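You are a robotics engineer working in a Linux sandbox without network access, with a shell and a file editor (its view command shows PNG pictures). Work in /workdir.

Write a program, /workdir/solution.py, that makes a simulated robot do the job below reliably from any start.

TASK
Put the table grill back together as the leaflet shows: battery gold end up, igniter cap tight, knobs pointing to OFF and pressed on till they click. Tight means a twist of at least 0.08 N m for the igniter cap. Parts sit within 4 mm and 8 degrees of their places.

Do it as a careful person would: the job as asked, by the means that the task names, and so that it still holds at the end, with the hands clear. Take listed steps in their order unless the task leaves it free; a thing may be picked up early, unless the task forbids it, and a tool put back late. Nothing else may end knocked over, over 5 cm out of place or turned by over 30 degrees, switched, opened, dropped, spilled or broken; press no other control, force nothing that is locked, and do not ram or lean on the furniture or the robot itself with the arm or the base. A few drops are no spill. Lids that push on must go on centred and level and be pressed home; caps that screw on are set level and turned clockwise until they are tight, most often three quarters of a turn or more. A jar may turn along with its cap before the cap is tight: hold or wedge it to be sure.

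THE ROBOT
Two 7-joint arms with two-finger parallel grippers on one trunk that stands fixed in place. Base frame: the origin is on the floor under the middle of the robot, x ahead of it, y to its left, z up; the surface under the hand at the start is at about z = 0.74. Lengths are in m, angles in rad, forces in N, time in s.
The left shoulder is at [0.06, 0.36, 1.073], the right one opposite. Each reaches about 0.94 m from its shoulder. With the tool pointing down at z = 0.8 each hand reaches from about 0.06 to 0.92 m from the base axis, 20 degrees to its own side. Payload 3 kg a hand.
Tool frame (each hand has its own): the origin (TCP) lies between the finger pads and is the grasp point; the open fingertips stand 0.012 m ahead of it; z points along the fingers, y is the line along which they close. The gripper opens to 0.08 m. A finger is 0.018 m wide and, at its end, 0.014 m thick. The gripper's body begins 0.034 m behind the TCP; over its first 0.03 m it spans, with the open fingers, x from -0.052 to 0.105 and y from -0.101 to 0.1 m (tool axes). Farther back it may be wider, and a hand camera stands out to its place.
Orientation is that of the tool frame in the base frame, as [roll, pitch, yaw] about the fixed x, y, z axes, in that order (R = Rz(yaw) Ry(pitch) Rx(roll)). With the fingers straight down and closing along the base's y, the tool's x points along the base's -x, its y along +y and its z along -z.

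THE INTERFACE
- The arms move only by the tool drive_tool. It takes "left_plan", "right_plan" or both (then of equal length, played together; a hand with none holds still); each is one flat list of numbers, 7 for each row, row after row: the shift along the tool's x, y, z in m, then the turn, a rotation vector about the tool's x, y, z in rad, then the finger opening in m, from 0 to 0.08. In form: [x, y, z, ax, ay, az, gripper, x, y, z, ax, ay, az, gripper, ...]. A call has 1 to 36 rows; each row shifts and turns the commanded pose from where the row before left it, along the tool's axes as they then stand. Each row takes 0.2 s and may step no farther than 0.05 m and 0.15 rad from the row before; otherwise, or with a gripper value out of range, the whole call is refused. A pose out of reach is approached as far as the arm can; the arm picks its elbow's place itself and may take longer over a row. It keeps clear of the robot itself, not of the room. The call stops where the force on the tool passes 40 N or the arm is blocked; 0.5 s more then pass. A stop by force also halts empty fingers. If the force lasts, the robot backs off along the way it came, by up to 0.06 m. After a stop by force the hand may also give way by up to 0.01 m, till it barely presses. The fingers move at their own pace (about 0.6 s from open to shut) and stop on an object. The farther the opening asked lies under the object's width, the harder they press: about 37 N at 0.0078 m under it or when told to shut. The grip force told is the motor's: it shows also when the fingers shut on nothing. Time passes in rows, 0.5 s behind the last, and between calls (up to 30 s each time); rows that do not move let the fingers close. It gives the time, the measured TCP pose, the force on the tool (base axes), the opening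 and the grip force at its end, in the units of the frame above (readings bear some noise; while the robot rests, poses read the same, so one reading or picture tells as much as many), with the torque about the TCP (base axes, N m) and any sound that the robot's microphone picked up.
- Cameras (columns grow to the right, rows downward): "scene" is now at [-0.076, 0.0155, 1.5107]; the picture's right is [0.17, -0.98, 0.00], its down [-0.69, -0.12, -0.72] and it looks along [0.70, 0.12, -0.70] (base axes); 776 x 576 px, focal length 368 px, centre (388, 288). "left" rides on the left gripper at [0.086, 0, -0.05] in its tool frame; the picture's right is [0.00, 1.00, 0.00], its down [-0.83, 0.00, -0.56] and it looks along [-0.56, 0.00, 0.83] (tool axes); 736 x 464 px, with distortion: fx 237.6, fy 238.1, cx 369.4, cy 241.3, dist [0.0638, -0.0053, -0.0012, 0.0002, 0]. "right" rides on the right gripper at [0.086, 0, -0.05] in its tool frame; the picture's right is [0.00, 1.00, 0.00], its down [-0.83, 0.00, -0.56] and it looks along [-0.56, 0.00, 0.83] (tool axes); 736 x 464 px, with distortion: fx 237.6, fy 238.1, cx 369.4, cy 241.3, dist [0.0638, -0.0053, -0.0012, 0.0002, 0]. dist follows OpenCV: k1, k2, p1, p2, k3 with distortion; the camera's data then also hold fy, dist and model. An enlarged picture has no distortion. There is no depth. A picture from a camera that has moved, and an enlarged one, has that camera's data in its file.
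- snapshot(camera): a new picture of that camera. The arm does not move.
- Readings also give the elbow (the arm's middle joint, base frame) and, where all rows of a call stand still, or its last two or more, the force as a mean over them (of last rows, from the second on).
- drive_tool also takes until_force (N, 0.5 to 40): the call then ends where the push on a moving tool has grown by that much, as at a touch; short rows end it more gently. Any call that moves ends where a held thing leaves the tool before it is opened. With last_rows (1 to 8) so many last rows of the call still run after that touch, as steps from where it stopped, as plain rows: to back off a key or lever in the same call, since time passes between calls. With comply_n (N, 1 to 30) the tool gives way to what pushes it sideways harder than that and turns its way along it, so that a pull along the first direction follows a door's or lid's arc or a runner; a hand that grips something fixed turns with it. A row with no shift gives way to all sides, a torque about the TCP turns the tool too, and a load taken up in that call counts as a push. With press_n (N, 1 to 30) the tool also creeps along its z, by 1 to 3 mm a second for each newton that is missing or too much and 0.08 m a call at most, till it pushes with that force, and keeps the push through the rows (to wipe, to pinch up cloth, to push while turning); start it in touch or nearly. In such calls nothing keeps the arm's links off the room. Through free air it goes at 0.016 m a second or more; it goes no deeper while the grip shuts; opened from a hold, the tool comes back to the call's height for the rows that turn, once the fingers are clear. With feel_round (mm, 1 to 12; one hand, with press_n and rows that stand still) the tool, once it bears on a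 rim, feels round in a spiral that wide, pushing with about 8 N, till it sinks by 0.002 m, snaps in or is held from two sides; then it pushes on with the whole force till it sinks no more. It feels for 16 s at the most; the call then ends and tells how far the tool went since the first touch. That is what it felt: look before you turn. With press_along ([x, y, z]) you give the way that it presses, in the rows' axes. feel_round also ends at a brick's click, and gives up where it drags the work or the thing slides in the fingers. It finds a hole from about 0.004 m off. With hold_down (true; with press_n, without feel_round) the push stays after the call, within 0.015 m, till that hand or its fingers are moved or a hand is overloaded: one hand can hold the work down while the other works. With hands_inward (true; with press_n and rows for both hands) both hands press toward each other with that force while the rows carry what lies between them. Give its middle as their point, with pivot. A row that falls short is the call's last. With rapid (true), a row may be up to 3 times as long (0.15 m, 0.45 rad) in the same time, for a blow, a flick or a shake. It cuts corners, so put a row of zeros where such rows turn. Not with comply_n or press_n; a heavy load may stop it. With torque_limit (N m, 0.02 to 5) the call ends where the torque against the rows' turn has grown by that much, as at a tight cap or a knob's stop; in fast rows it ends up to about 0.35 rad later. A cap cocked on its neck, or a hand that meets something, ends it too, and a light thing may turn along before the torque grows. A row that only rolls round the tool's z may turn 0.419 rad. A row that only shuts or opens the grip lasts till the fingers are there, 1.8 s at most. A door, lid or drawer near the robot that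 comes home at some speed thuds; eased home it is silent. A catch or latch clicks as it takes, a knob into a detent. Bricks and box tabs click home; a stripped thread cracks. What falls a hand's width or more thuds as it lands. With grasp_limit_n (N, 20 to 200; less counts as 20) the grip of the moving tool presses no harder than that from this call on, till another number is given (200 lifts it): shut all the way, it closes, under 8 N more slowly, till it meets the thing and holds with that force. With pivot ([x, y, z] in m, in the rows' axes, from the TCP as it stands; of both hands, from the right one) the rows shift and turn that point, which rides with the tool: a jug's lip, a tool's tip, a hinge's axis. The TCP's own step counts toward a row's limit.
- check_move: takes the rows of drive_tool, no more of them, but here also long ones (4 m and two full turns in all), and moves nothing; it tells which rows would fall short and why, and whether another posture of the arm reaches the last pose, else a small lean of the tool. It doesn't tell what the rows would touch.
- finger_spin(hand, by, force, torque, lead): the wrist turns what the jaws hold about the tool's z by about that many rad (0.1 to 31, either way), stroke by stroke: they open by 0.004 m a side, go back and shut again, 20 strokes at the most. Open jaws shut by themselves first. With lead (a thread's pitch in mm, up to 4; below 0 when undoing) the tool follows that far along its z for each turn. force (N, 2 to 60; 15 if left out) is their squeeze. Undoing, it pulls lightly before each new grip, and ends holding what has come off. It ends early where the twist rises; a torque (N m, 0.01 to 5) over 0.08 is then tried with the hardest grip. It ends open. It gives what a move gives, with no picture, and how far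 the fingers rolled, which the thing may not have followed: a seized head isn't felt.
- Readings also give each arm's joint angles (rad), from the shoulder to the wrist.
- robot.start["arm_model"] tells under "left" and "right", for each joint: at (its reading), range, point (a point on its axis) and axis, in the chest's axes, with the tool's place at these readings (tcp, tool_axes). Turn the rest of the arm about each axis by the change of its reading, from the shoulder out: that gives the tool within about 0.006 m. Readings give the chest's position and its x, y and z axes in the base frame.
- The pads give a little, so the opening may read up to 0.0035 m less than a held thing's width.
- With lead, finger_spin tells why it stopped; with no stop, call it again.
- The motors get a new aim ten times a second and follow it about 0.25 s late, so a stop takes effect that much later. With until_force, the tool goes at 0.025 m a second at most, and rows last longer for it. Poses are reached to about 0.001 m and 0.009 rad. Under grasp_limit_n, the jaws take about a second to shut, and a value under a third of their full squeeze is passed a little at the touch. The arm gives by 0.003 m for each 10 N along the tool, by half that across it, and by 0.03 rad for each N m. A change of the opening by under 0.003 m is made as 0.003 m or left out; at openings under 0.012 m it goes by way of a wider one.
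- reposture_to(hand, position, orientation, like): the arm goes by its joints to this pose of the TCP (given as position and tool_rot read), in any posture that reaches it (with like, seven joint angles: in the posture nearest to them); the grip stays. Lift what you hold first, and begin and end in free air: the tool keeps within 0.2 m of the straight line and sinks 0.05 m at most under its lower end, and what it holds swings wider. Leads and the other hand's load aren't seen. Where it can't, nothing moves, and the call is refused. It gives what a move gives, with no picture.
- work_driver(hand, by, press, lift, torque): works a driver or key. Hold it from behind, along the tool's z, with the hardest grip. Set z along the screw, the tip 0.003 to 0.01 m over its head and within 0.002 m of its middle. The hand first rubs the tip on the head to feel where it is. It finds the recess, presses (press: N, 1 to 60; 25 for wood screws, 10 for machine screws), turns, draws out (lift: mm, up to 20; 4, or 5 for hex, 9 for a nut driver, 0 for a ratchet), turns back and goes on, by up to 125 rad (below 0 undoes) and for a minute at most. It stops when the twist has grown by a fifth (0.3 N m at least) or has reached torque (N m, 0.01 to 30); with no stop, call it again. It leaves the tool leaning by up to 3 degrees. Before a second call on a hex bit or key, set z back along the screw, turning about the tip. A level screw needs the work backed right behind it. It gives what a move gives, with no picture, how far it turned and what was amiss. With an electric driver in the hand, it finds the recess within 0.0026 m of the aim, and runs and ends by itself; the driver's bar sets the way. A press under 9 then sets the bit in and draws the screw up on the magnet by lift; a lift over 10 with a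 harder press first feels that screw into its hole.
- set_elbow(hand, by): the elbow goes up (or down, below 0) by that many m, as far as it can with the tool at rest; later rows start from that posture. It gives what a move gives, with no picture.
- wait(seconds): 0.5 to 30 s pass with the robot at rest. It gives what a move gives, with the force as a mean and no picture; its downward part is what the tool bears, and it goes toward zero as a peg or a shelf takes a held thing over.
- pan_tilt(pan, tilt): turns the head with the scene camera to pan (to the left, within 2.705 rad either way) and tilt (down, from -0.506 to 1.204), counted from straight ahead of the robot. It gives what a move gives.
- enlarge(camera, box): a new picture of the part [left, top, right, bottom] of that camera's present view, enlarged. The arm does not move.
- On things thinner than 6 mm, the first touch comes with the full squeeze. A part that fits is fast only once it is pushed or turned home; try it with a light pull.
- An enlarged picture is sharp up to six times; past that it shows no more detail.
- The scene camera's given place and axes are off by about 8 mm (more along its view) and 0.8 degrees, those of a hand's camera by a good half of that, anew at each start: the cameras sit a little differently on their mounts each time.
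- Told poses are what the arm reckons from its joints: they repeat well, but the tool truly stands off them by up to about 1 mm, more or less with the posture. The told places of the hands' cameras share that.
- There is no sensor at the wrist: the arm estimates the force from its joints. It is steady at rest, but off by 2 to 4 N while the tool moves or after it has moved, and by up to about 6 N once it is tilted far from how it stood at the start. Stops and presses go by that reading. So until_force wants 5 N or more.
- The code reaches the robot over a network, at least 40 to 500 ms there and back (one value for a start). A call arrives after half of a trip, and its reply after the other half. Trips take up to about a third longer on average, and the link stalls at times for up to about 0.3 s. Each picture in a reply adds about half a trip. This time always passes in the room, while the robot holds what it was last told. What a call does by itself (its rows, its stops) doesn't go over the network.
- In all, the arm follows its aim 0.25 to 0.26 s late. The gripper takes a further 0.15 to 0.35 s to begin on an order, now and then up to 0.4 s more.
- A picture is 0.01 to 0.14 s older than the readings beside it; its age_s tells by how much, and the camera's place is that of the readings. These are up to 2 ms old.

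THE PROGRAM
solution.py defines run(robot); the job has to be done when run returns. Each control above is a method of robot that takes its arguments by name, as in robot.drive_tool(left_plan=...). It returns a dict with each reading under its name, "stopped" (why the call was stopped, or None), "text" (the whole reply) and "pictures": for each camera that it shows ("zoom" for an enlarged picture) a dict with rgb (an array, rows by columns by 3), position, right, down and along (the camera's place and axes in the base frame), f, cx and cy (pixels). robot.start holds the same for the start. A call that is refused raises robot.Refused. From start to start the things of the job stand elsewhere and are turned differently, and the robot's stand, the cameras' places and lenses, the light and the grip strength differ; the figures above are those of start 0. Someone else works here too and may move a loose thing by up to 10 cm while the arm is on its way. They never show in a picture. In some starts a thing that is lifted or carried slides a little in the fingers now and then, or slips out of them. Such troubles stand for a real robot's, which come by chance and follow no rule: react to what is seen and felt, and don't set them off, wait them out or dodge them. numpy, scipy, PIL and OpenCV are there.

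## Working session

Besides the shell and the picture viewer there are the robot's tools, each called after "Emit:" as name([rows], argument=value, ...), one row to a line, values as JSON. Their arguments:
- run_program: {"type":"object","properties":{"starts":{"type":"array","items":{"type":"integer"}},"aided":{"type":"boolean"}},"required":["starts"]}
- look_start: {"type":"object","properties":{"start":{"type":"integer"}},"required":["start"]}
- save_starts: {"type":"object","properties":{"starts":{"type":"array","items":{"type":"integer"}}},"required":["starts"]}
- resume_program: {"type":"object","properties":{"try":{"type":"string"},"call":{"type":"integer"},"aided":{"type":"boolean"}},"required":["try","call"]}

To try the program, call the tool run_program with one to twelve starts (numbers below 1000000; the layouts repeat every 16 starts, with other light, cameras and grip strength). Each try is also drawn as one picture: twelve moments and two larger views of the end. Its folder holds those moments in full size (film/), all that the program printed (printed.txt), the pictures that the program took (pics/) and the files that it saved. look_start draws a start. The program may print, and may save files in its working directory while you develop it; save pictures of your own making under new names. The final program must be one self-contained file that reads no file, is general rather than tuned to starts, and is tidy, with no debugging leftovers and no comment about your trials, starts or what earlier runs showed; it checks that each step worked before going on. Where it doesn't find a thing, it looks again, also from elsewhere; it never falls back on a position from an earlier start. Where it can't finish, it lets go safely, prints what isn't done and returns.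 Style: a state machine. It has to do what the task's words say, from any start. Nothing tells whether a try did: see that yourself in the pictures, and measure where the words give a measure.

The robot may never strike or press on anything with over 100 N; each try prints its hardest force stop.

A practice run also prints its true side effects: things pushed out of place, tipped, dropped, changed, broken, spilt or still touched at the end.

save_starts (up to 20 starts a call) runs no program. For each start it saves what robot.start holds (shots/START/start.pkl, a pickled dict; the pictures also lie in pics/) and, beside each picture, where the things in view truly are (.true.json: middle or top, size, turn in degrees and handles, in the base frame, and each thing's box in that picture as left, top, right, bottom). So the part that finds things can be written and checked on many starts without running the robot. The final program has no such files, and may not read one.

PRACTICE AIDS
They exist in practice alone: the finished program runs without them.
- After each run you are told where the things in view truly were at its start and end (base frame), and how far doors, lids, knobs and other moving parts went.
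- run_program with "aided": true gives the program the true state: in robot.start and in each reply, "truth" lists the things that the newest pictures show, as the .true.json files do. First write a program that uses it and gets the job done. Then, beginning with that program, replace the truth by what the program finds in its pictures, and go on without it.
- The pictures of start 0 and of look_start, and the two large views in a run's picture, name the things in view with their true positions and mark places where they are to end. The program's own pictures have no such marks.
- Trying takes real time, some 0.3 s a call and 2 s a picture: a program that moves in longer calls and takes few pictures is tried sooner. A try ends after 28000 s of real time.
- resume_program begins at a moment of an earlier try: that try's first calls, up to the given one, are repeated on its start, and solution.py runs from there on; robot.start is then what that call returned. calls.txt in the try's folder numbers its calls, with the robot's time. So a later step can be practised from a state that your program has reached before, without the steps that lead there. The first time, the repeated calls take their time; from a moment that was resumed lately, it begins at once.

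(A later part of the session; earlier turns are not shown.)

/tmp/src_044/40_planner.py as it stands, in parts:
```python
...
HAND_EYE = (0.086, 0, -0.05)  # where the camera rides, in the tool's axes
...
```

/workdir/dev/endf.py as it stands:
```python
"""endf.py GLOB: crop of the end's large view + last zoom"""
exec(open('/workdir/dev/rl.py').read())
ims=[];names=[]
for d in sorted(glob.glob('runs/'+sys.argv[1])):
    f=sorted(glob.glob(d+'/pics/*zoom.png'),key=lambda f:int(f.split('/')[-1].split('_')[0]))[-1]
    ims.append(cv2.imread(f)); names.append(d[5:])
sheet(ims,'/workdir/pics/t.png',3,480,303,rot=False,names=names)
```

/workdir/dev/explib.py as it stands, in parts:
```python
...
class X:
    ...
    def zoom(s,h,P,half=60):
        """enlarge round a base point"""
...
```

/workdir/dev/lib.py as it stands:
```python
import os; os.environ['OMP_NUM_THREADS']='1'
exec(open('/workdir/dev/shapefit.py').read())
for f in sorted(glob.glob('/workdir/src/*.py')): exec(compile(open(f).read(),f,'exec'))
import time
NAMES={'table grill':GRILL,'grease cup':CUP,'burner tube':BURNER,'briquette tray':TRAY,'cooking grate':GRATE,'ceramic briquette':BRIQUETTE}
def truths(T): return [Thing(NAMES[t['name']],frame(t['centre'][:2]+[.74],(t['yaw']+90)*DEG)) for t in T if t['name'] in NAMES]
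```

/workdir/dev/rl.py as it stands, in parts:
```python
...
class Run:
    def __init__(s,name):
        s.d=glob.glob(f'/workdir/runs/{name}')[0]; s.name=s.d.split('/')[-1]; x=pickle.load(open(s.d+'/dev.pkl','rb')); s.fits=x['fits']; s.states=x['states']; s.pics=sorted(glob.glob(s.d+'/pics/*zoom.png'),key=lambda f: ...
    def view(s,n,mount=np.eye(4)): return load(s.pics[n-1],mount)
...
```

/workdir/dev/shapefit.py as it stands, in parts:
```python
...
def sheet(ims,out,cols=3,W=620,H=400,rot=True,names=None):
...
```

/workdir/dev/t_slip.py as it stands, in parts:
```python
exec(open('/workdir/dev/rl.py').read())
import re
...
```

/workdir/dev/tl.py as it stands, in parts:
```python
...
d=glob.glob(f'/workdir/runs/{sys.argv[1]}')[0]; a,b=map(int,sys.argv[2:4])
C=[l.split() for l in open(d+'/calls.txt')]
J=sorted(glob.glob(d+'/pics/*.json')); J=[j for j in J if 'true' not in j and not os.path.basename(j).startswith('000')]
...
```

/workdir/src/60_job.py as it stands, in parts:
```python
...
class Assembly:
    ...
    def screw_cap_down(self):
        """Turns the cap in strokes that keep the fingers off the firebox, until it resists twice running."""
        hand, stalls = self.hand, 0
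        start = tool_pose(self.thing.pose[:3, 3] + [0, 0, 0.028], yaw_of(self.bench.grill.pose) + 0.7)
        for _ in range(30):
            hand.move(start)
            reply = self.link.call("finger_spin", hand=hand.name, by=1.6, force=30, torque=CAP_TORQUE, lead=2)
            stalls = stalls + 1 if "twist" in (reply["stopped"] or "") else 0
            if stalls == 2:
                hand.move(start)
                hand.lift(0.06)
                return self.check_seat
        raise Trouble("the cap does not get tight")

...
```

Emit:
run_program(starts=[127,128,129,130,131,132,133,134,135,136,137,138])

```text
start 127: the program ran to its end; ended at 1120 s after 517 calls; force stops 0; side effects: none; picture: runs/045_start127/film.png
truly, at the start (base frame, m): table grill middle [0.709, 0.092, 0.788], turned -89.0 degrees; grease cup middle [0.807, -0.272, 0.751], turned -84.0 degrees; burner tube middle [0.701, 0.417, 0.75], turned -109.0 degrees; briquette tray middle [0.88, 0.418, 0.746], turned -85.0 degrees; cooking grate middle [0.675, 0.308, 0.757], turned -86.0 degrees; ceramic briquette middle [0.595, -0.099, 0.752], turned -92.0 degrees; ceramic briquette middle [0.679, -0.078, 0.752], turned -70.0 degrees; ceramic briquette middle [0.751, -0.092, 0.752], turned -106.0 degrees; ceramic briquette middle [0.873, -0.085, 0.752], turned -57.0 degrees; burner tube middle [0.685, 0.487, 0.75], turned -85.0 degrees; briquette tray middle [0.824, 0.565, 0.746], turned -104.0 degrees; cooking grate middle [0.87, 0.29, 0.757], turned -87.0 degrees; ceramic briquette middle [0.623, -0.162, 0.752], turned -93.0 degrees; ceramic briquette middle [0.687, -0.168, 0.752], turned -83.0 degrees; ceramic briquette middle [0.752, -0.175, 0.752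], turned -116.0 degrees; ceramic briquette middle [0.819, -0.152, 0.752], turned -113.0 degrees
truly, at the end (base frame, m): table grill middle [0.709, 0.092, 0.788], turned -89.0 degrees; grease cup middle [0.747, 0.092, 0.779], turned -89.0 degrees; burner tube middle [0.748, 0.036, 0.781], turned -89.0 degrees; briquette tray middle [0.747, 0.035, 0.801], turned -89.0 degrees; cooking grate middle [0.745, 0.149, 0.845], turned 92.0 degrees; ceramic briquette middle [0.688, 0.148, 0.811], turned 91.0 degrees; ceramic briquette middle [0.728, 0.15, 0.811], turned 91.0 degrees; ceramic briquette middle [0.727, 0.035, 0.811], turned -89.0 degrees; ceramic briquette middle [0.765, 0.15, 0.811], turned 91.0 degrees; burner tube middle [0.746, 0.148, 0.781], turned -89.0 degrees; briquette tray middle [0.746, 0.149, 0.801], turned -89.0 degrees; cooking grate middle [0.749, 0.035, 0.845], turned -89.0 degrees; ceramic briquette middle [0.804, 0.15, 0.811], turned 91.0 degrees; ceramic briquette middle [0.805, 0.036, 0.811], turned -88.0 degrees; ceramic briquette middle [0.766, 0.035, 0.811], turned -88.0 degrees; ceramic briquette middle [0.689, 0.034, 0.811], turned 92.0 degrees
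The grill is put together.

start 128: the program ran to its end; ended at 1381 s after 598 calls; force stops 0; side effects: none; picture: runs/045_start128/film.png
truly, at the start (base frame, m): table grill middle [0.749, 0.182, 0.788], turned -85.0 degrees; grease cup middle [0.914, -0.156, 0.751], turned -71.0 degrees; burner tube middle [0.611, 0.482, 0.75], turned -87.0 degrees; briquette tray middle [0.814, 0.496, 0.746], turned -74.0 degrees; cooking grate middle [0.627, 0.375, 0.757], turned -95.0 degrees; ceramic briquette middle [0.601, -0.051, 0.752], turned -91.0 degrees; ceramic briquette middle [0.576, 0.077, 0.752], turned -79.0 degrees; ceramic briquette middle [0.738, 0.001, 0.752], turned -84.0 degrees; ceramic briquette middle [0.812, -0.026, 0.752], turned -52.0 degrees; burner tube middle [0.627, 0.536, 0.75], turned -86.0 degrees; briquette tray middle [0.73, 0.622, 0.746], turned -64.0 degrees; cooking grate middle [0.857, 0.379, 0.757], turned -85.0 degrees; ceramic briquette middle [0.671, -0.016, 0.752], turned -91.0 degrees; ceramic briquette middle [0.682, -0.113, 0.752], turned -83.0 degrees; ceramic briquette middle [0.751, -0.09, 0.752], turned -76.0 degrees; ceramic briquette middle [0.809, -0.123, 0.752], turned -91.0 degrees
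truly, at the end (base frame, m): table grill middle [0.749, 0.182, 0.788], turned -85.0 degrees; grease cup middle [0.786, 0.185, 0.779], turned -85.0 degrees; burner tube middle [0.782, 0.242, 0.781], turned -85.0 degrees; briquette tray middle [0.782, 0.242, 0.801], turned -85.0 degrees; cooking grate middle [0.79, 0.13, 0.845], turned -85.0 degrees; ceramic briquette middle [0.849, 0.134, 0.811], turned -86.0 degrees; ceramic briquette middle [0.84, 0.246, 0.811], turned -85.0 degrees; ceramic briquette middle [0.801, 0.244, 0.811], turned -85.0 degrees; ceramic briquette middle [0.771, 0.127, 0.811], turned -86.0 degrees; burner tube middle [0.79, 0.129, 0.781], turned -85.0 degrees; briquette tray middle [0.791, 0.128, 0.801], turned -85.0 degrees; cooking grate middle [0.783, 0.242, 0.845], turned 95.0 degrees; ceramic briquette middle [0.763, 0.241, 0.811], turned 95.0 degrees; ceramic briquette middle [0.809, 0.13, 0.811], turned -86.0 degrees; ceramic briquette middle [0.733, 0.125, 0.811], turned 94.0 degrees; ceramic briquette middle [0.725, 0.238, 0.811], turned -85.0 degrees
The grease cup is not in its seat yet.
The grill is put together.

start 129: the program ran to its end; ended at 1246 s after 566 calls; force stops 0; side effects: none; picture: runs/045_start129/film.png
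truly, at the start (base frame, m): table grill middle [0.738, 0.197, 0.788], turned -93.0 degrees; grease cup middle [0.814, -0.166, 0.751], turned -83.0 degrees; burner tube middle [0.598, 0.492, 0.75], turned -87.0 degrees; briquette tray middle [0.828, 0.533, 0.746], turned -78.0 degrees; cooking grate middle [0.61, 0.404, 0.757], turned -81.0 degrees; ceramic briquette middle [0.592, -0.024, 0.752], turned -98.0 degrees; ceramic briquette middle [0.683, -0.018, 0.752], turned -96.0 degrees; ceramic briquette middle [0.749, 0.003, 0.752], turned -81.0 degrees; ceramic briquette middle [0.807, 0.028, 0.752], turned -59.0 degrees; burner tube middle [0.684, 0.605, 0.75], turned -100.0 degrees; briquette tray middle [0.861, 0.638, 0.746], turned -80.0 degrees; cooking grate middle [0.824, 0.416, 0.757], turned -82.0 degrees; ceramic briquette middle [0.599, -0.094, 0.752], turned -65.0 degrees; ceramic briquette middle [0.655, -0.092, 0.752], turned -82.0 degrees; ceramic briquette middle [0.716, -0.08, 0.752], turned -108.0 degrees; ceramic briquette middle [0.85, -0.081, 0.752], turned -66.0 degrees
truly, at the end (base frame, m): table grill middle [0.738, 0.197, 0.788], turned -93.0 degrees; grease cup middle [0.775, 0.196, 0.779], turned 87.0 degrees; burner tube middle [0.778, 0.252, 0.781], turned -93.0 degrees; briquette tray middle [0.778, 0.252, 0.801], turned -93.0 degrees; cooking grate middle [0.773, 0.138, 0.845], turned -92.0 degrees; ceramic briquette middle [0.791, 0.137, 0.811], turned -93.0 degrees; ceramic briquette middle [0.719, 0.254, 0.811], turned 88.0 degrees; ceramic briquette middle [0.759, 0.252, 0.811], turned 87.0 degrees; ceramic briquette middle [0.796, 0.25, 0.811], turned -93.0 degrees; burner tube middle [0.773, 0.139, 0.781], turned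 -93.0 degrees; briquette tray middle [0.773, 0.139, 0.801], turned -92.0 degrees; cooking grate middle [0.778, 0.252, 0.845], turned 88.0 degrees; ceramic briquette middle [0.715, 0.141, 0.811], turned 88.0 degrees; ceramic briquette middle [0.834, 0.249, 0.811], turned 87.0 degrees; ceramic briquette middle [0.831, 0.136, 0.811], turned -92.0 degrees; ceramic briquette middle [0.755, 0.139, 0.811], turned -92.0 degrees
approach: the grease cup is no longer where it was
The grill is put together.

start 130: the program ran to its end; ended at 1365 s after 570 calls; force stops 0; side effects: none; picture: runs/045_start130/film.png
truly, at the start (base frame, m): table grill middle [0.766, 0.048, 0.788], turned -109.0 degrees; grease cup middle [0.854, -0.342, 0.751], turned -87.0 degrees; burner tube middle [0.738, 0.384, 0.75], turned -101.0 degrees; briquette tray middle [0.922, 0.371, 0.746], turned -93.0 degrees; cooking grate middle [0.707, 0.293, 0.757], turned -95.0 degrees; ceramic briquette middle [0.598, -0.117, 0.752], turned -95.0 degrees; ceramic briquette middle [0.699, -0.134, 0.752], turned -101.0 degrees; ceramic briquette middle [0.778, -0.15, 0.752], turned -91.0 degrees; ceramic briquette middle [0.829, -0.16, 0.752], turned -98.0 degrees; burner tube middle [0.738, 0.444, 0.75], turned -92.0 degrees; briquette tray middle [0.813, 0.538, 0.746], turned -66.0 degrees; cooking grate middle [0.929, 0.253, 0.757], turned -92.0 degrees; ceramic briquette middle [0.624, -0.191, 0.752], turned -76.0 degrees; ceramic briquette middle [0.692, -0.223, 0.752], turned -98.0 degrees; ceramic briquette middle [0.762, -0.206, 0.752], turned -94.0 degrees; ceramic briquette middle [0.862, -0.242, 0.752], turned -60.0 degrees
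truly, at the end (base frame, m): table grill middle [0.766, 0.048, 0.788], turned -109.0 degrees; grease cup middle [0.802, 0.036, 0.779], turned -109.0 degrees; burner tube middle [0.784, -0.018, 0.781], turned -109.0 degrees; briquette tray middle [0.819, 0.09, 0.801], turned -109.0 degrees; cooking grate middle [0.821, 0.091, 0.845], turned 71.0 degrees; ceramic briquette middle [0.875, 0.071, 0.811], turned -108.0 degrees; ceramic briquette middle [0.837, 0.084, 0.811], turned -109.0 degrees; ceramic briquette middle [0.8, 0.096, 0.811], turned -109.0 degrees; ceramic briquette middle [0.764, 0.109, 0.811], turned -109.0 degrees; burner tube middle [0.822, 0.09, 0.781], turned -108.0 degrees; briquette tray middle [0.783, -0.018, 0.801], turned -109.0 degrees; cooking grate middle [0.784, -0.018, 0.845], turned -109.0 degrees; ceramic briquette middle [0.838, -0.036, 0.811], turned 71.0 degrees; ceramic briquette middle [0.801, -0.025, 0.811], turned -109.0 degrees; ceramic briquette middle [0.766, -0.011, 0.811], turned -108.0 degrees; ceramic briquette middle [0.729, 0.001, 0.811], turned -109.0 degrees
The grill is put together.

start 131: the program ran to its end; ended at 1281 s after 601 calls; force stops 0; side effects: none; picture: runs/045_start131/film.png
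truly, at the start (base frame, m): table grill middle [0.743, 0.15, 0.788], turned -82.0 degrees; grease cup middle [0.897, -0.217, 0.751], turned -91.0 degrees; burner tube middle [0.645, 0.463, 0.75], turned -87.0 degrees; briquette tray middle [0.822, 0.481, 0.746], turned -86.0 degrees; cooking grate middle [0.635, 0.37, 0.757], turned -92.0 degrees; ceramic briquette middle [0.593, -0.034, 0.752], turned -98.0 degrees; ceramic briquette middle [0.693, -0.04, 0.752], turned -82.0 degrees; ceramic briquette middle [0.752, -0.032, 0.752], turned -60.0 degrees; ceramic briquette middle [0.825, -0.022, 0.752], turned -100.0 degrees; burner tube middle [0.619, 0.518, 0.75], turned -89.0 degrees; briquette tray middle [0.715, 0.609, 0.746], turned -60.0 degrees; cooking grate middle [0.869, 0.372, 0.757], turned -88.0 degrees; ceramic briquette middle [0.623, -0.141, 0.752], turned -98.0 degrees; ceramic briquette middle [0.685, -0.142, 0.752], turned -95.0 degrees; ceramic briquette middle [0.748, -0.1, 0.752], turned -92.0 degrees; ceramic briquette middle [0.829, -0.104, 0.752], turned -96.0 degrees
truly, at the end (base frame, m): table grill middle [0.743, 0.15, 0.788], turned -82.0 degrees; grease cup middle [0.781, 0.156, 0.779], turned -82.0 degrees; burner tube middle [0.789, 0.099, 0.781], turned -81.0 degrees; briquette tray middle [0.772, 0.212, 0.801], turned -81.0 degrees; cooking grate middle [0.789, 0.099, 0.845], turned -81.0 degrees; ceramic briquette middle [0.845, 0.107, 0.811], turned -82.0 degrees; ceramic briquette middle [0.753, 0.209, 0.811], turned 98.0 degrees; ceramic briquette middle [0.771, 0.097, 0.811], turned -81.0 degrees; ceramic briquette middle [0.79, 0.215, 0.811], turned -82.0 degrees; burner tube middle [0.773, 0.212, 0.781], turned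 -82.0 degrees; briquette tray middle [0.789, 0.1, 0.801], turned -82.0 degrees; cooking grate middle [0.773, 0.212, 0.845], turned 99.0 degrees; ceramic briquette middle [0.807, 0.103, 0.811], turned -81.0 degrees; ceramic briquette middle [0.828, 0.22, 0.811], turned -81.0 degrees; ceramic briquette middle [0.732, 0.092, 0.811], turned -82.0 degrees; ceramic briquette middle [0.715, 0.202, 0.811], turned -81.0 degrees
approach: the briquette is no longer where it was
The grill is put together.

start 132: the program ran to its end; ended at 1318 s after 580 calls; force stops 0; side effects: none; picture: runs/045_start132/film.png
truly, at the start (base frame, m): table grill middle [0.746, 0.041, 0.788], turned -101.0 degrees; grease cup middle [0.758, -0.332, 0.751], turned -105.0 degrees; burner tube middle [0.688, 0.355, 0.75], turned -84.0 degrees; briquette tray middle [0.927, 0.349, 0.746], turned -102.0 degrees; cooking grate middle [0.676, 0.252, 0.757], turned -97.0 degrees; ceramic briquette middle [0.606, -0.119, 0.752], turned -111.0 degrees; ceramic briquette middle [0.677, -0.134, 0.752], turned -83.0 degrees; ceramic briquette middle [0.742, -0.143, 0.752], turned -98.0 degrees; ceramic briquette middle [0.807, -0.171, 0.752], turned -94.0 degrees; burner tube middle [0.712, 0.424, 0.75], turned -95.0 degrees; briquette tray middle [0.818, 0.495, 0.746], turned -120.0 degrees; cooking grate middle [0.914, 0.232, 0.757], turned -92.0 degrees; ceramic briquette middle [0.6, -0.183, 0.752], turned -112.0 degrees; ceramic briquette middle [0.66, -0.214, 0.752], turned -83.0 degrees; ceramic briquette middle [0.72, -0.213, 0.752], turned -100.0 degrees; ceramic briquette middle [0.828, -0.259, 0.752], turned -115.0 degrees
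truly, at the end (base frame, m): table grill middle [0.746, 0.041, 0.788], turned -101.0 degrees; grease cup middle [0.784, 0.034, 0.779], turned -101.0 degrees; burner tube middle [0.794, 0.09, 0.781], turned -101.0 degrees; briquette tray middle [0.795, 0.09, 0.801], turned 79.0 degrees; cooking grate middle [0.772, -0.021, 0.845], turned -101.0 degrees; ceramic briquette middle [0.752, -0.018, 0.811], turned -101.0 degrees; ceramic briquette middle [0.715, -0.01, 0.811], turned -100.0 degrees; ceramic briquette middle [0.738, 0.101, 0.811], turned 79.0 degrees; ceramic briquette middle [0.775, 0.094, 0.811], turned -101.0 degrees; burner tube middle [0.772, -0.022, 0.781], turned -101.0 degrees; briquette tray middle [0.772, -0.021, 0.801], turned -101.0 degrees; cooking grate middle [0.793, 0.09, 0.845], turned 79.0 degrees; ceramic briquette middle [0.814, 0.087, 0.811], turned 79.0 degrees; ceramic briquette middle [0.852, 0.079, 0.811], turned -101.0 degrees; ceramic briquette middle [0.79, -0.026, 0.811], turned -101.0 degrees; ceramic briquette middle [0.828, -0.032, 0.811], turned -100.0 degrees
aim: the tray cannot be put in as it is held now
The grill is put together.

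start 133: the program ran to its end; ended at 1365 s after 540 calls; force stops 0; side effects: none; picture: runs/045_start133/film.png
truly, at the start (base frame, m): table grill middle [0.713, 0.092, 0.788], turned -92.0 degrees; grease cup middle [0.837, -0.267, 0.751], turned -84.0 degrees; burner tube middle [0.684, 0.41, 0.75], turned -79.0 degrees; briquette tray middle [0.913, 0.429, 0.746], turned -97.0 degrees; cooking grate middle [0.667, 0.305, 0.757], turned -98.0 degrees; ceramic briquette middle [0.633, -0.063, 0.752], turned -93.0 degrees; ceramic briquette middle [0.696, -0.068, 0.752], turned -83.0 degrees; ceramic briquette middle [0.751, -0.098, 0.752], turned -97.0 degrees; ceramic briquette middle [0.827, -0.073, 0.752], turned -63.0 degrees; burner tube middle [0.739, 0.483, 0.75], turned -100.0 degrees; briquette tray middle [0.793, 0.564, 0.746], turned -106.0 degrees; cooking grate middle [0.887, 0.315, 0.757], turned -97.0 degrees; ceramic briquette middle [0.613, -0.172, 0.752], turned -71.0 degrees; ceramic briquette middle [0.686, -0.149, 0.752], turned -104.0 degrees; ceramic briquette middle [0.745, -0.165, 0.752], turned -91.0 degrees; ceramic briquette middle [0.827, -0.173, 0.752], turned -103.0 degrees
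truly, at the end (base frame, m): table grill middle [0.713, 0.092, 0.788], turned -92.0 degrees; grease cup middle [0.751, 0.091, 0.779], turned -92.0 degrees; burner tube middle [0.749, 0.034, 0.781], turned -92.0 degrees; briquette tray middle [0.752, 0.147, 0.801], turned -92.0 degrees; cooking grate middle [0.75, 0.034, 0.845], turned -92.0 degrees; ceramic briquette middle [0.693, 0.148, 0.811], turned -92.0 degrees; ceramic briquette middle [0.732, 0.147, 0.811], turned -92.0 degrees; ceramic briquette middle [0.728, 0.035, 0.811], turned 88.0 degrees; ceramic briquette middle [0.771, 0.146, 0.811], turned 88.0 degrees; burner tube middle [0.753, 0.148, 0.781], turned -92.0 degrees; briquette tray middle [0.748, 0.035, 0.801], turned -92.0 degrees; cooking grate middle [0.753, 0.146, 0.845], turned 88.0 degrees; ceramic briquette middle [0.808, 0.144, 0.811], turned 88.0 degrees; ceramic briquette middle [0.806, 0.032, 0.811], turned -90.0 degrees; ceramic briquette middle [0.691, 0.037, 0.811], turned 88.0 degrees; ceramic briquette middle [0.767, 0.034, 0.811], turned -92.0 degrees
grasp: the grease cup is not between the fingers
The grill is put together.

start 134: the program ran to its end; ended at 1230 s after 561 calls; force stops 0; side effects: none; picture: runs/045_start134/film.png
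truly, at the start (base frame, m): table grill middle [0.787, -0.01, 0.788], turned -90.0 degrees; grease cup middle [0.867, -0.298, 0.751], turned -77.0 degrees; burner tube middle [0.709, 0.356, 0.75], turned -94.0 degrees; briquette tray middle [0.907, 0.348, 0.746], turned -90.0 degrees; cooking grate middle [0.701, 0.213, 0.757], turned -96.0 degrees; ceramic briquette middle [0.659, -0.174, 0.752], turned -95.0 degrees; ceramic briquette middle [0.618, -0.088, 0.752], turned -85.0 degrees; ceramic briquette middle [0.779, -0.174, 0.752], turned -80.0 degrees; ceramic briquette middle [0.897, -0.191, 0.752], turned -56.0 degrees; burner tube middle [0.719, 0.408, 0.75], turned -89.0 degrees; briquette tray middle [0.803, 0.475, 0.746], turned -104.0 degrees; cooking grate middle [0.911, 0.233, 0.757], turned -92.0 degrees; ceramic briquette middle [0.609, -0.258, 0.752], turned -84.0 degrees; ceramic briquette middle [0.676, -0.238, 0.752], turned -98.0 degrees; ceramic briquette middle [0.835, -0.196, 0.752], turned -90.0 degrees; ceramic briquette middle [0.761, -0.254, 0.752], turned -102.0 degrees
truly, at the end (base frame, m): table grill middle [0.787, -0.01, 0.788], turned -90.0 degrees; grease cup middle [0.825, -0.01, 0.779], turned -90.0 degrees; burner tube middle [0.824, -0.066, 0.781], turned -90.0 degrees; briquette tray middle [0.824, -0.066, 0.801], turned -90.0 degrees; cooking grate middle [0.825, 0.047, 0.845], turned 90.0 degrees; ceramic briquette middle [0.844, 0.047, 0.811], turned -90.0 degrees; ceramic briquette middle [0.883, 0.047, 0.811], turned -90.0 degrees; ceramic briquette middle [0.767, 0.047, 0.811], turned 90.0 degrees; ceramic briquette middle [0.766, -0.066, 0.811], turned -90.0 degrees; burner tube middle [0.825, 0.047, 0.781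], turned -90.0 degrees; briquette tray middle [0.824, 0.047, 0.801], turned -90.0 degrees; cooking grate middle [0.824, -0.066, 0.845], turned -90.0 degrees; ceramic briquette middle [0.882, -0.067, 0.811], turned 89.0 degrees; ceramic briquette middle [0.806, 0.048, 0.811], turned 89.0 degrees; ceramic briquette middle [0.803, -0.066, 0.811], turned 90.0 degrees; ceramic briquette middle [0.842, -0.067, 0.811], turned -90.0 degrees
approach: the burner is no longer where it was
The grate is not in its seat yet.
The grill is put together.

start 135: the program ran to its end; ended at 1380 s after 543 calls; force stops 0; side effects: none; picture: runs/045_start135/film.png
truly, at the start (base frame, m): table grill middle [0.709, 0.08, 0.788], turned -86.0 degrees; grease cup middle [0.805, -0.286, 0.751], turned -99.0 degrees; burner tube middle [0.671, 0.412, 0.75], turned -85.0 degrees; briquette tray middle [0.855, 0.411, 0.746], turned -91.0 degrees; cooking grate middle [0.656, 0.302, 0.757], turned -94.0 degrees; ceramic briquette middle [0.617, -0.102, 0.752], turned -77.0 degrees; ceramic briquette middle [0.675, -0.116, 0.752], turned -85.0 degrees; ceramic briquette middle [0.758, -0.091, 0.752], turned -97.0 degrees; ceramic briquette middle [0.849, -0.127, 0.752], turned -102.0 degrees; burner tube middle [0.685, 0.505, 0.75], turned -61.0 degrees; briquette tray middle [0.912, 0.518, 0.746], turned -97.0 degrees; cooking grate middle [0.856, 0.3, 0.757], turned -93.0 degrees; ceramic briquette middle [0.606, -0.164, 0.752], turned -80.0 degrees; ceramic briquette middle [0.682, -0.197, 0.752], turned -73.0 degrees; ceramic briquette middle [0.757, -0.156, 0.752], turned -86.0 degrees; ceramic briquette middle [0.846, -0.208, 0.752], turned -76.0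 degrees
truly, at the end (base frame, m): table grill middle [0.709, 0.08, 0.788], turned -86.0 degrees; grease cup middle [0.747, 0.083, 0.779], turned -86.0 degrees; burner tube middle [0.743, 0.14, 0.781], turned -86.0 degrees; briquette tray middle [0.749, 0.026, 0.801], turned -86.0 degrees; cooking grate middle [0.751, 0.026, 0.845], turned -87.0 degrees; ceramic briquette middle [0.723, 0.138, 0.811], turned -86.0 degrees; ceramic briquette middle [0.73, 0.025, 0.811], turned 94.0 degrees; ceramic briquette middle [0.685, 0.135, 0.811], turned 94.0 degrees; ceramic briquette middle [0.762, 0.139, 0.811], turned -86.0 degrees; burner tube middle [0.751, 0.026, 0.781], turned -86.0 degrees; briquette tray middle [0.742, 0.139, 0.801], turned -86.0 degrees; cooking grate middle [0.744, 0.14, 0.845], turned 94.0 degrees; ceramic briquette middle [0.798, 0.143, 0.811], turned -86.0 degrees; ceramic briquette middle [0.768, 0.028, 0.811], turned -86.0 degrees; ceramic briquette middle [0.693, 0.022, 0.811], turned 94.0 degrees; ceramic briquette middle [0.808, 0.03, 0.811], turned -87.0 degrees
check_spot: the briquette is not where it was let go
The grate is not in its seat yet.
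The grill is put together.

start 136: the program ran to its end; ended at 1458 s after 572 calls; force stops 0; side effects: none; picture: runs/045_start136/film.png
truly, at the start (base frame, m): table grill middle [0.726, 0.081, 0.788], turned -88.0 degrees; grease cup middle [0.834, -0.205, 0.751], turned -95.0 degrees; burner tube middle [0.638, 0.438, 0.75], turned -92.0 degrees; briquette tray middle [0.856, 0.452, 0.746], turned -97.0 degrees; cooking grate middle [0.636, 0.332, 0.757], turned -89.0 degrees; ceramic briquette middle [0.602, -0.097, 0.752], turned -95.0 degrees; ceramic briquette middle [0.683, -0.085, 0.752], turned -76.0 degrees; ceramic briquette middle [0.768, -0.074, 0.752], turned -93.0 degrees; ceramic briquette middle [0.853, -0.076, 0.752], turned -105.0 degrees; burner tube middle [0.671, 0.511, 0.75], turned -99.0 degrees; briquette tray middle [0.862, 0.567, 0.746], turned -104.0 degrees; cooking grate middle [0.85, 0.33, 0.757], turned -99.0 degrees; ceramic briquette middle [0.596, -0.158, 0.752], turned -101.0 degrees; ceramic briquette middle [0.655, -0.165, 0.752], turned -72.0 degrees; ceramic briquette middle [0.757, -0.141, 0.752], turned -78.0 degrees; ceramic briquette middle [0.835, -0.141, 0.752], turned -79.0 degrees
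truly, at the end (base frame, m): table grill middle [0.726, 0.081, 0.788], turned -88.0 degrees; grease cup middle [0.764, 0.081, 0.779], turned -88.0 degrees; burner tube middle [0.761, 0.139, 0.781], turned -88.0 degrees; briquette tray middle [0.761, 0.139, 0.801], turned -88.0 degrees; cooking grate middle [0.765, 0.025, 0.845], turned -88.0 degrees; ceramic briquette middle [0.707, 0.023, 0.811], turned 93.0 degrees; ceramic briquette middle [0.703, 0.136, 0.811], turned -88.0 degrees; ceramic briquette middle [0.741, 0.138, 0.811], turned -88.0 degrees; ceramic briquette middle [0.78, 0.139, 0.811], turned -88.0 degrees; burner tube middle [0.766, 0.025, 0.781], turned -88.0 degrees; briquette tray middle [0.765, 0.026, 0.801], turned -87.0 degrees; cooking grate middle [0.762, 0.139, 0.845], turned 92.0 degrees; ceramic briquette middle [0.818, 0.141, 0.811], turned -88.0 degrees; ceramic briquette middle [0.823, 0.029, 0.811], turned -87.0 degrees; ceramic briquette middle [0.745, 0.026, 0.811], turned -87.0 degrees; ceramic briquette middle [0.785, 0.027, 0.811], turned -88.0 degrees
approach: the grease cup is no longer where it was
check_spot: the briquette is not where it was let go
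The grill is put together.

start 137: the program ran to its end; ended at 1198 s after 556 calls; force stops 0; side effects: none; picture: runs/045_start137/film.png
truly, at the start (base frame, m): table grill middle [0.705, 0.201, 0.788], turned -87.0 degrees; grease cup middle [0.849, -0.147, 0.751], turned -93.0 degrees; burner tube middle [0.612, 0.508, 0.75], turned -79.0 degrees; briquette tray middle [0.794, 0.528, 0.746], turned -84.0 degrees; cooking grate middle [0.636, 0.413, 0.757], turned -83.0 degrees; ceramic briquette middle [0.622, 0.026, 0.752], turned -101.0 degrees; ceramic briquette middle [0.682, 0.011, 0.752], turned -75.0 degrees; ceramic briquette middle [0.763, 0.008, 0.752], turned -107.0 degrees; ceramic briquette middle [0.854, 0.026, 0.752], turned -111.0 degrees; burner tube middle [0.616, 0.559, 0.75], turned -85.0 degrees; briquette tray middle [0.706, 0.65, 0.746], turned -106.0 degrees; cooking grate middle [0.828, 0.42, 0.757], turned -82.0 degrees; ceramic briquette middle [0.621, -0.043, 0.752], turned -93.0 degrees; ceramic briquette middle [0.707, -0.08, 0.752], turned -79.0 degrees; ceramic briquette middle [0.763, -0.056, 0.752], turned -78.0 degrees; ceramic briquette middle [0.862, -0.053, 0.752], turned -94.0 degrees
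truly, at the end (base frame, m): table grill middle [0.705, 0.201, 0.788], turned -86.0 degrees; grease cup middle [0.744, 0.204, 0.779], turned -86.0 degrees; burner tube middle [0.74, 0.261, 0.781], turned -86.0 degrees; briquette tray middle [0.739, 0.261, 0.801], turned -86.0 degrees; cooking grate middle [0.739, 0.261, 0.845], turned 94.0 degrees; ceramic briquette middle [0.719, 0.259, 0.811], turned -86.0 degrees; ceramic briquette middle [0.765, 0.149, 0.811], turned -86.0 degrees; ceramic briquette middle [0.796, 0.264, 0.811], turned -86.0 degrees; ceramic briquette middle [0.758, 0.262, 0.811], turned -87.0 degrees; burner tube middle [0.746, 0.147, 0.781], turned -86.0 degrees; briquette tray middle [0.746, 0.147, 0.801], turned -86.0 degrees; cooking grate middle [0.748, 0.147, 0.845], turned -87.0 degrees; ceramic briquette middle [0.688, 0.144, 0.811], turned 94.0 degrees; ceramic briquette middle [0.804, 0.152, 0.811], turned -85.0 degrees; ceramic briquette middle [0.681, 0.257, 0.811], turned 94.0 degrees; ceramic briquette middle [0.728, 0.146, 0.811], turned -87.0 degrees
The grate is not in its seat yet.
The grill is put together.

start 138: the program ran to its end; ended at 1399 s after 631 calls; force stops 0; side effects: none; picture: runs/045_start138/film.png
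truly, at the start (base frame, m): table grill middle [0.74, 0.19, 0.788], turned -89.0 degrees; grease cup middle [0.821, -0.154, 0.751], turned -98.0 degrees; burner tube middle [0.58, 0.506, 0.75], turned -89.0 degrees; briquette tray middle [0.791, 0.555, 0.746], turned -86.0 degrees; cooking grate middle [0.625, 0.388, 0.757], turned -83.0 degrees; ceramic briquette middle [0.587, 0.011, 0.752], turned -107.0 degrees; ceramic briquette middle [0.662, -0.007, 0.752], turned -55.0 degrees; ceramic briquette middle [0.753, 0.01, 0.752], turned -103.0 degrees; ceramic briquette middle [0.866, 0.025, 0.752], turned -77.0 degrees; burner tube middle [0.577, 0.578, 0.75], turned -76.0 degrees; briquette tray middle [0.668, 0.689, 0.746], turned -104.0 degrees; cooking grate middle [0.838, 0.435, 0.757], turned -71.0 degrees; ceramic briquette middle [0.603, -0.073, 0.752], turned -95.0 degrees; ceramic briquette middle [0.66, -0.079, 0.752], turned -90.0 degrees; ceramic briquette middle [0.751, -0.077, 0.752], turned -76.0 degrees; ceramic briquette middle [0.817, -0.065, 0.752], turned -74.0 degrees
truly, at the end (base frame, m): table grill middle [0.739, 0.19, 0.788], turned -89.0 degrees; grease cup middle [0.777, 0.192, 0.779], turned -89.0 degrees; burner tube middle [0.776, 0.248, 0.781], turned -89.0 degrees; briquette tray middle [0.776, 0.248, 0.801], turned -89.0 degrees; cooking grate middle [0.779, 0.134, 0.845], turned -89.0 degrees; ceramic briquette middle [0.718, 0.247, 0.811], turned 91.0 degrees; ceramic briquette middle [0.835, 0.25, 0.811], turned -89.0 degrees; ceramic briquette middle [0.756, 0.248, 0.811], turned -89.0 degrees; ceramic briquette middle [0.794, 0.248, 0.811], turned -88.0 degrees; burner tube middle [0.779, 0.134, 0.781], turned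 -89.0 degrees; briquette tray middle [0.778, 0.134, 0.801], turned 91.0 degrees; cooking grate middle [0.776, 0.248, 0.845], turned 91.0 degrees; ceramic briquette middle [0.836, 0.136, 0.811], turned -87.0 degrees; ceramic briquette middle [0.72, 0.133, 0.811], turned -89.0 degrees; ceramic briquette middle [0.797, 0.135, 0.811], turned 92.0 degrees; ceramic briquette middle [0.758, 0.134, 0.811], turned -89.0 degrees
grasp: the tray has not come along
grasp: the briquette is not between the fingers
The grill is put together.
```

```bash
cd /workdir; cmp solution.py /tmp/solution_045.py && echo same; ls runs/045_start127 runs/045_start127/film; ls runs/045_start127/pics | sort -n | tail -30 | tr '\n' ' '; python3 -c "
import cv2,glob
for f in sorted(glob.glob('/workdir/runs/045_start127/film/*')): print(f, getattr(cv2.imread(f),'shape',None))"
```

```text
same
runs/045_start127:
calls.txt
film
film.png
pics
printed.txt
solution.py

runs/045_start127/film:
00_0s.png
01_39s.png
02_87s.png
03_134s.png
04_196s.png
05_280s.png
06_350s.png
07_481s.png
08_672s.png
09_844s.png
10_1000s.png
11_1120s.png
469_zoom.json 469_zoom.png 471_zoom.json 471_zoom.png 478_zoom.json 478_zoom.png 481_zoom.json 481_zoom.png 488_zoom.json 488_zoom.png 490_zoom.json 490_zoom.png 527_zoom.json 527_zoom.png 530_zoom.json 530_zoom.png 538_zoom.json 538_zoom.png 540_zoom.json 540_zoom.png 549_zoom.json 549_zoom.png 552_zoom.json 552_zoom.png 559_zoom.json 559_zoom.png 561_zoom.json 561_zoom.png 571_zoom.json 571_zoom.png /workdir/runs/045_start127/film/00_0s.png (400, 640, 3)
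/workdir/runs/045_start127/film/01_39s.png (400, 640, 3)
/workdir/runs/045_start127/film/02_87s.png (400, 640, 3)
/workdir/runs/045_start127/film/03_134s.png (400, 640, 3)
/workdir/runs/045_start127/film/04_196s.png (400, 640, 3)
/workdir/runs/045_start127/film/05_280s.png (400, 640, 3)
/workdir/runs/045_start127/film/06_350s.png (400, 640, 3)
/workdir/runs/045_start127/film/07_481s.png (400, 640, 3)
/workdir/runs/045_start127/film/08_672s.png (400, 640, 3)
/workdir/runs/045_start127/film/09_844s.png (400, 640, 3)
/workdir/runs/045_start127/film/10_1000s.png (400, 640, 3)
/workdir/runs/045_start127/film/11_1120s.png (400, 640, 3)
```

```bash
cd /workdir; python3 dev/endf.py '045_*'
```

```text
(no output)
```

View /workdir/pics/t.png

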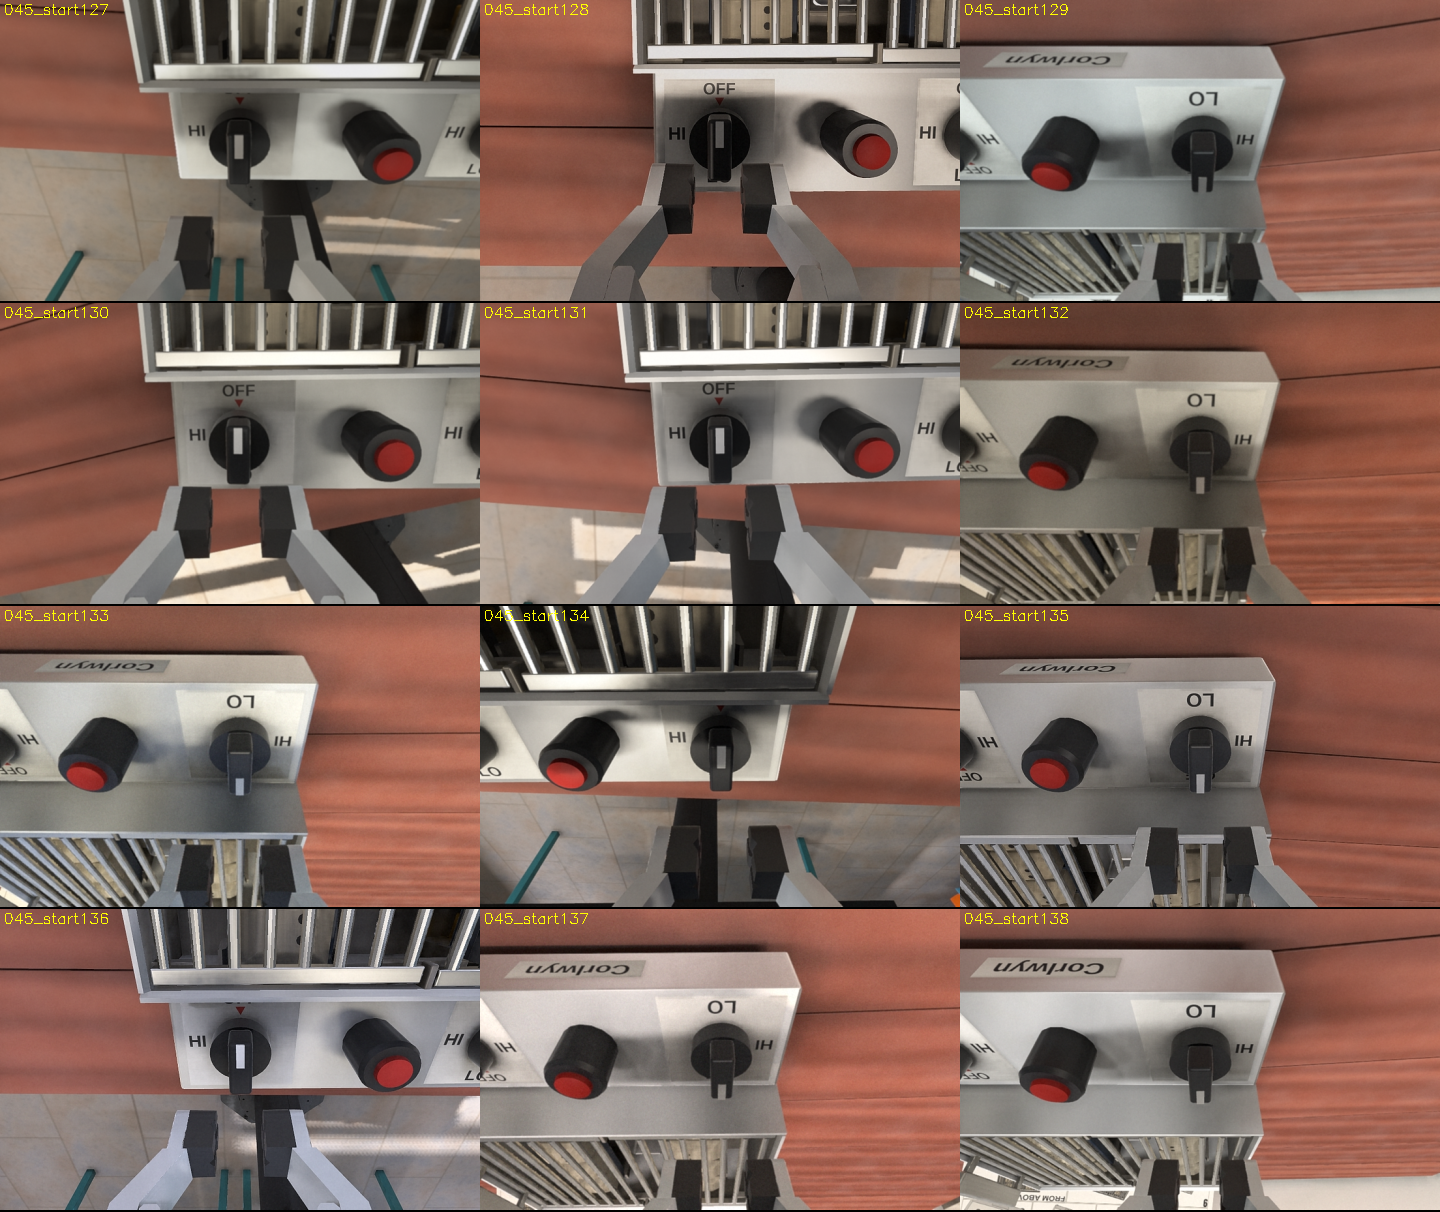

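View /workdir/runs/045_start138/film.png

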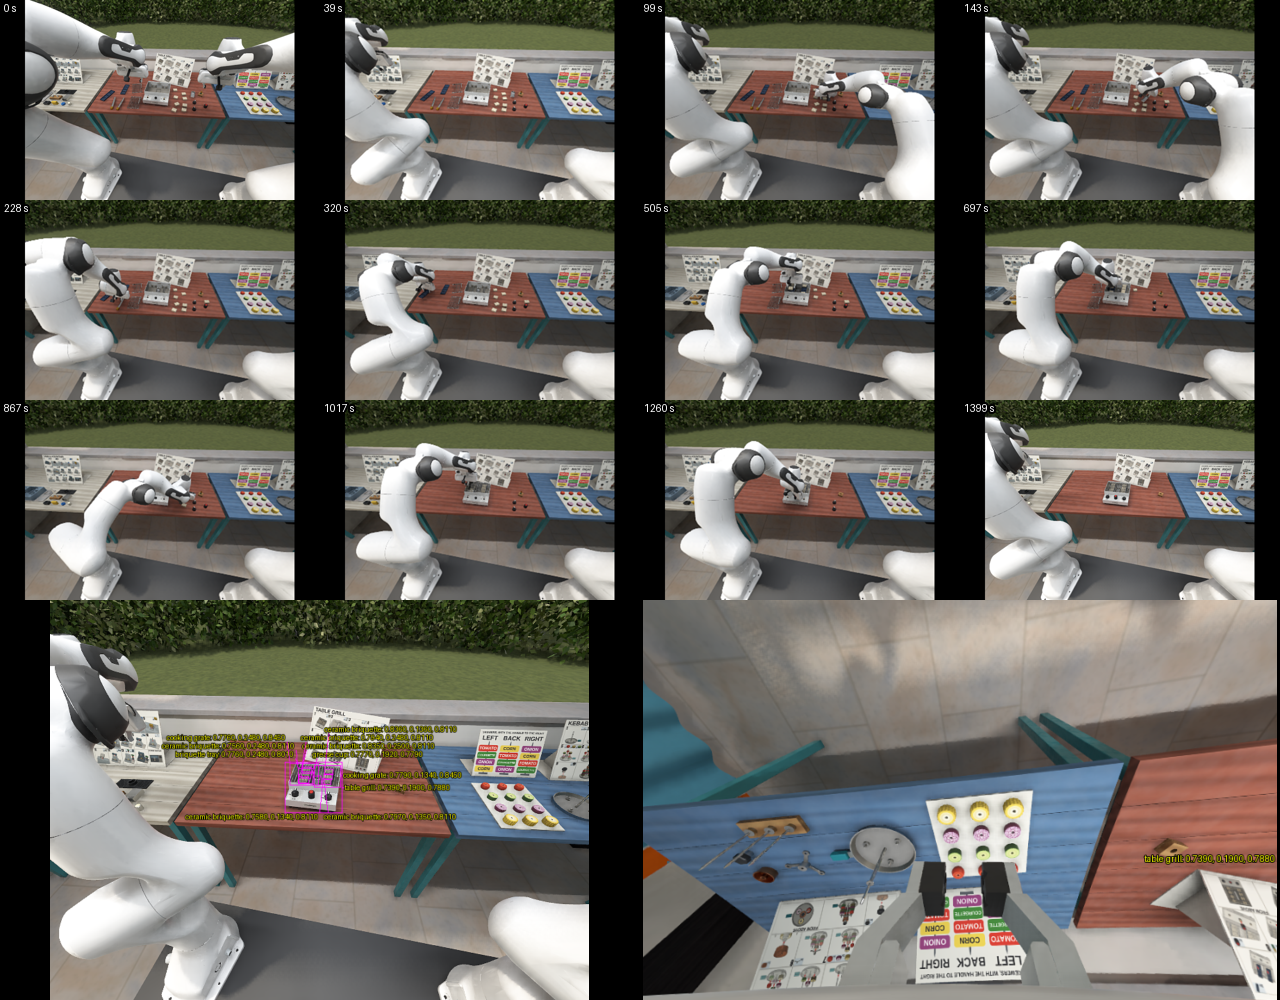

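```bash
cd /workdir; cat > dev/ends2.py <<'E'
"""ends2.py GLOB: for final builds, the picture of the first knob and of the seated battery"""
exec(open('/workdir/dev/rl.py').read())
import json
B=np.eye(4); B[:3,:3]=Rotation.from_matrix(np.array([[0,1,0],[-.829,0,-.559],[-.559,0,.829]]).T).as_matrix(); B[:3,3]=HAND_EYE
ims=[];names=[]
for d in sorted(glob.glob('runs/'+sys.argv[1])):
    P=sorted(glob.glob(d+'/pics/*zoom.png'),key=lambda f:int(f.split('/')[-1].split('_')[0]))
    C=[l.split()[-1] for l in open(d+'/calls.txt')]
    last=max(i for i,c in enumerate(C) if c=='finger_spin'); first=C.index('finger_spin')
    E=[i for i,c in enumerate(C) if c=='enlarge']
    # the picture after each pair (carry, aim) is that of check_seat
    seat=[k for k in range(2,len(E)) if E[k-1]-E[k-2]==2 and C[E[k-1]-1]=='wait' and C[E[k-2]-1]=='wait']
    bat=[k for k in seat if E[k]<first][-1]; kn=[k for k in seat if E[k]>last][-2]
    for k,n in ((bat,'battery'),(kn,'knob 1')): ims.append(cv2.imread(P[k])); names.append(d[-8:]+' '+n)
sheet(ims,'/workdir/pics/t.png',4,380,240,rot=False,names=names)
E
python3 dev/ends2.py '045_*'
```

```text
(no output)
```

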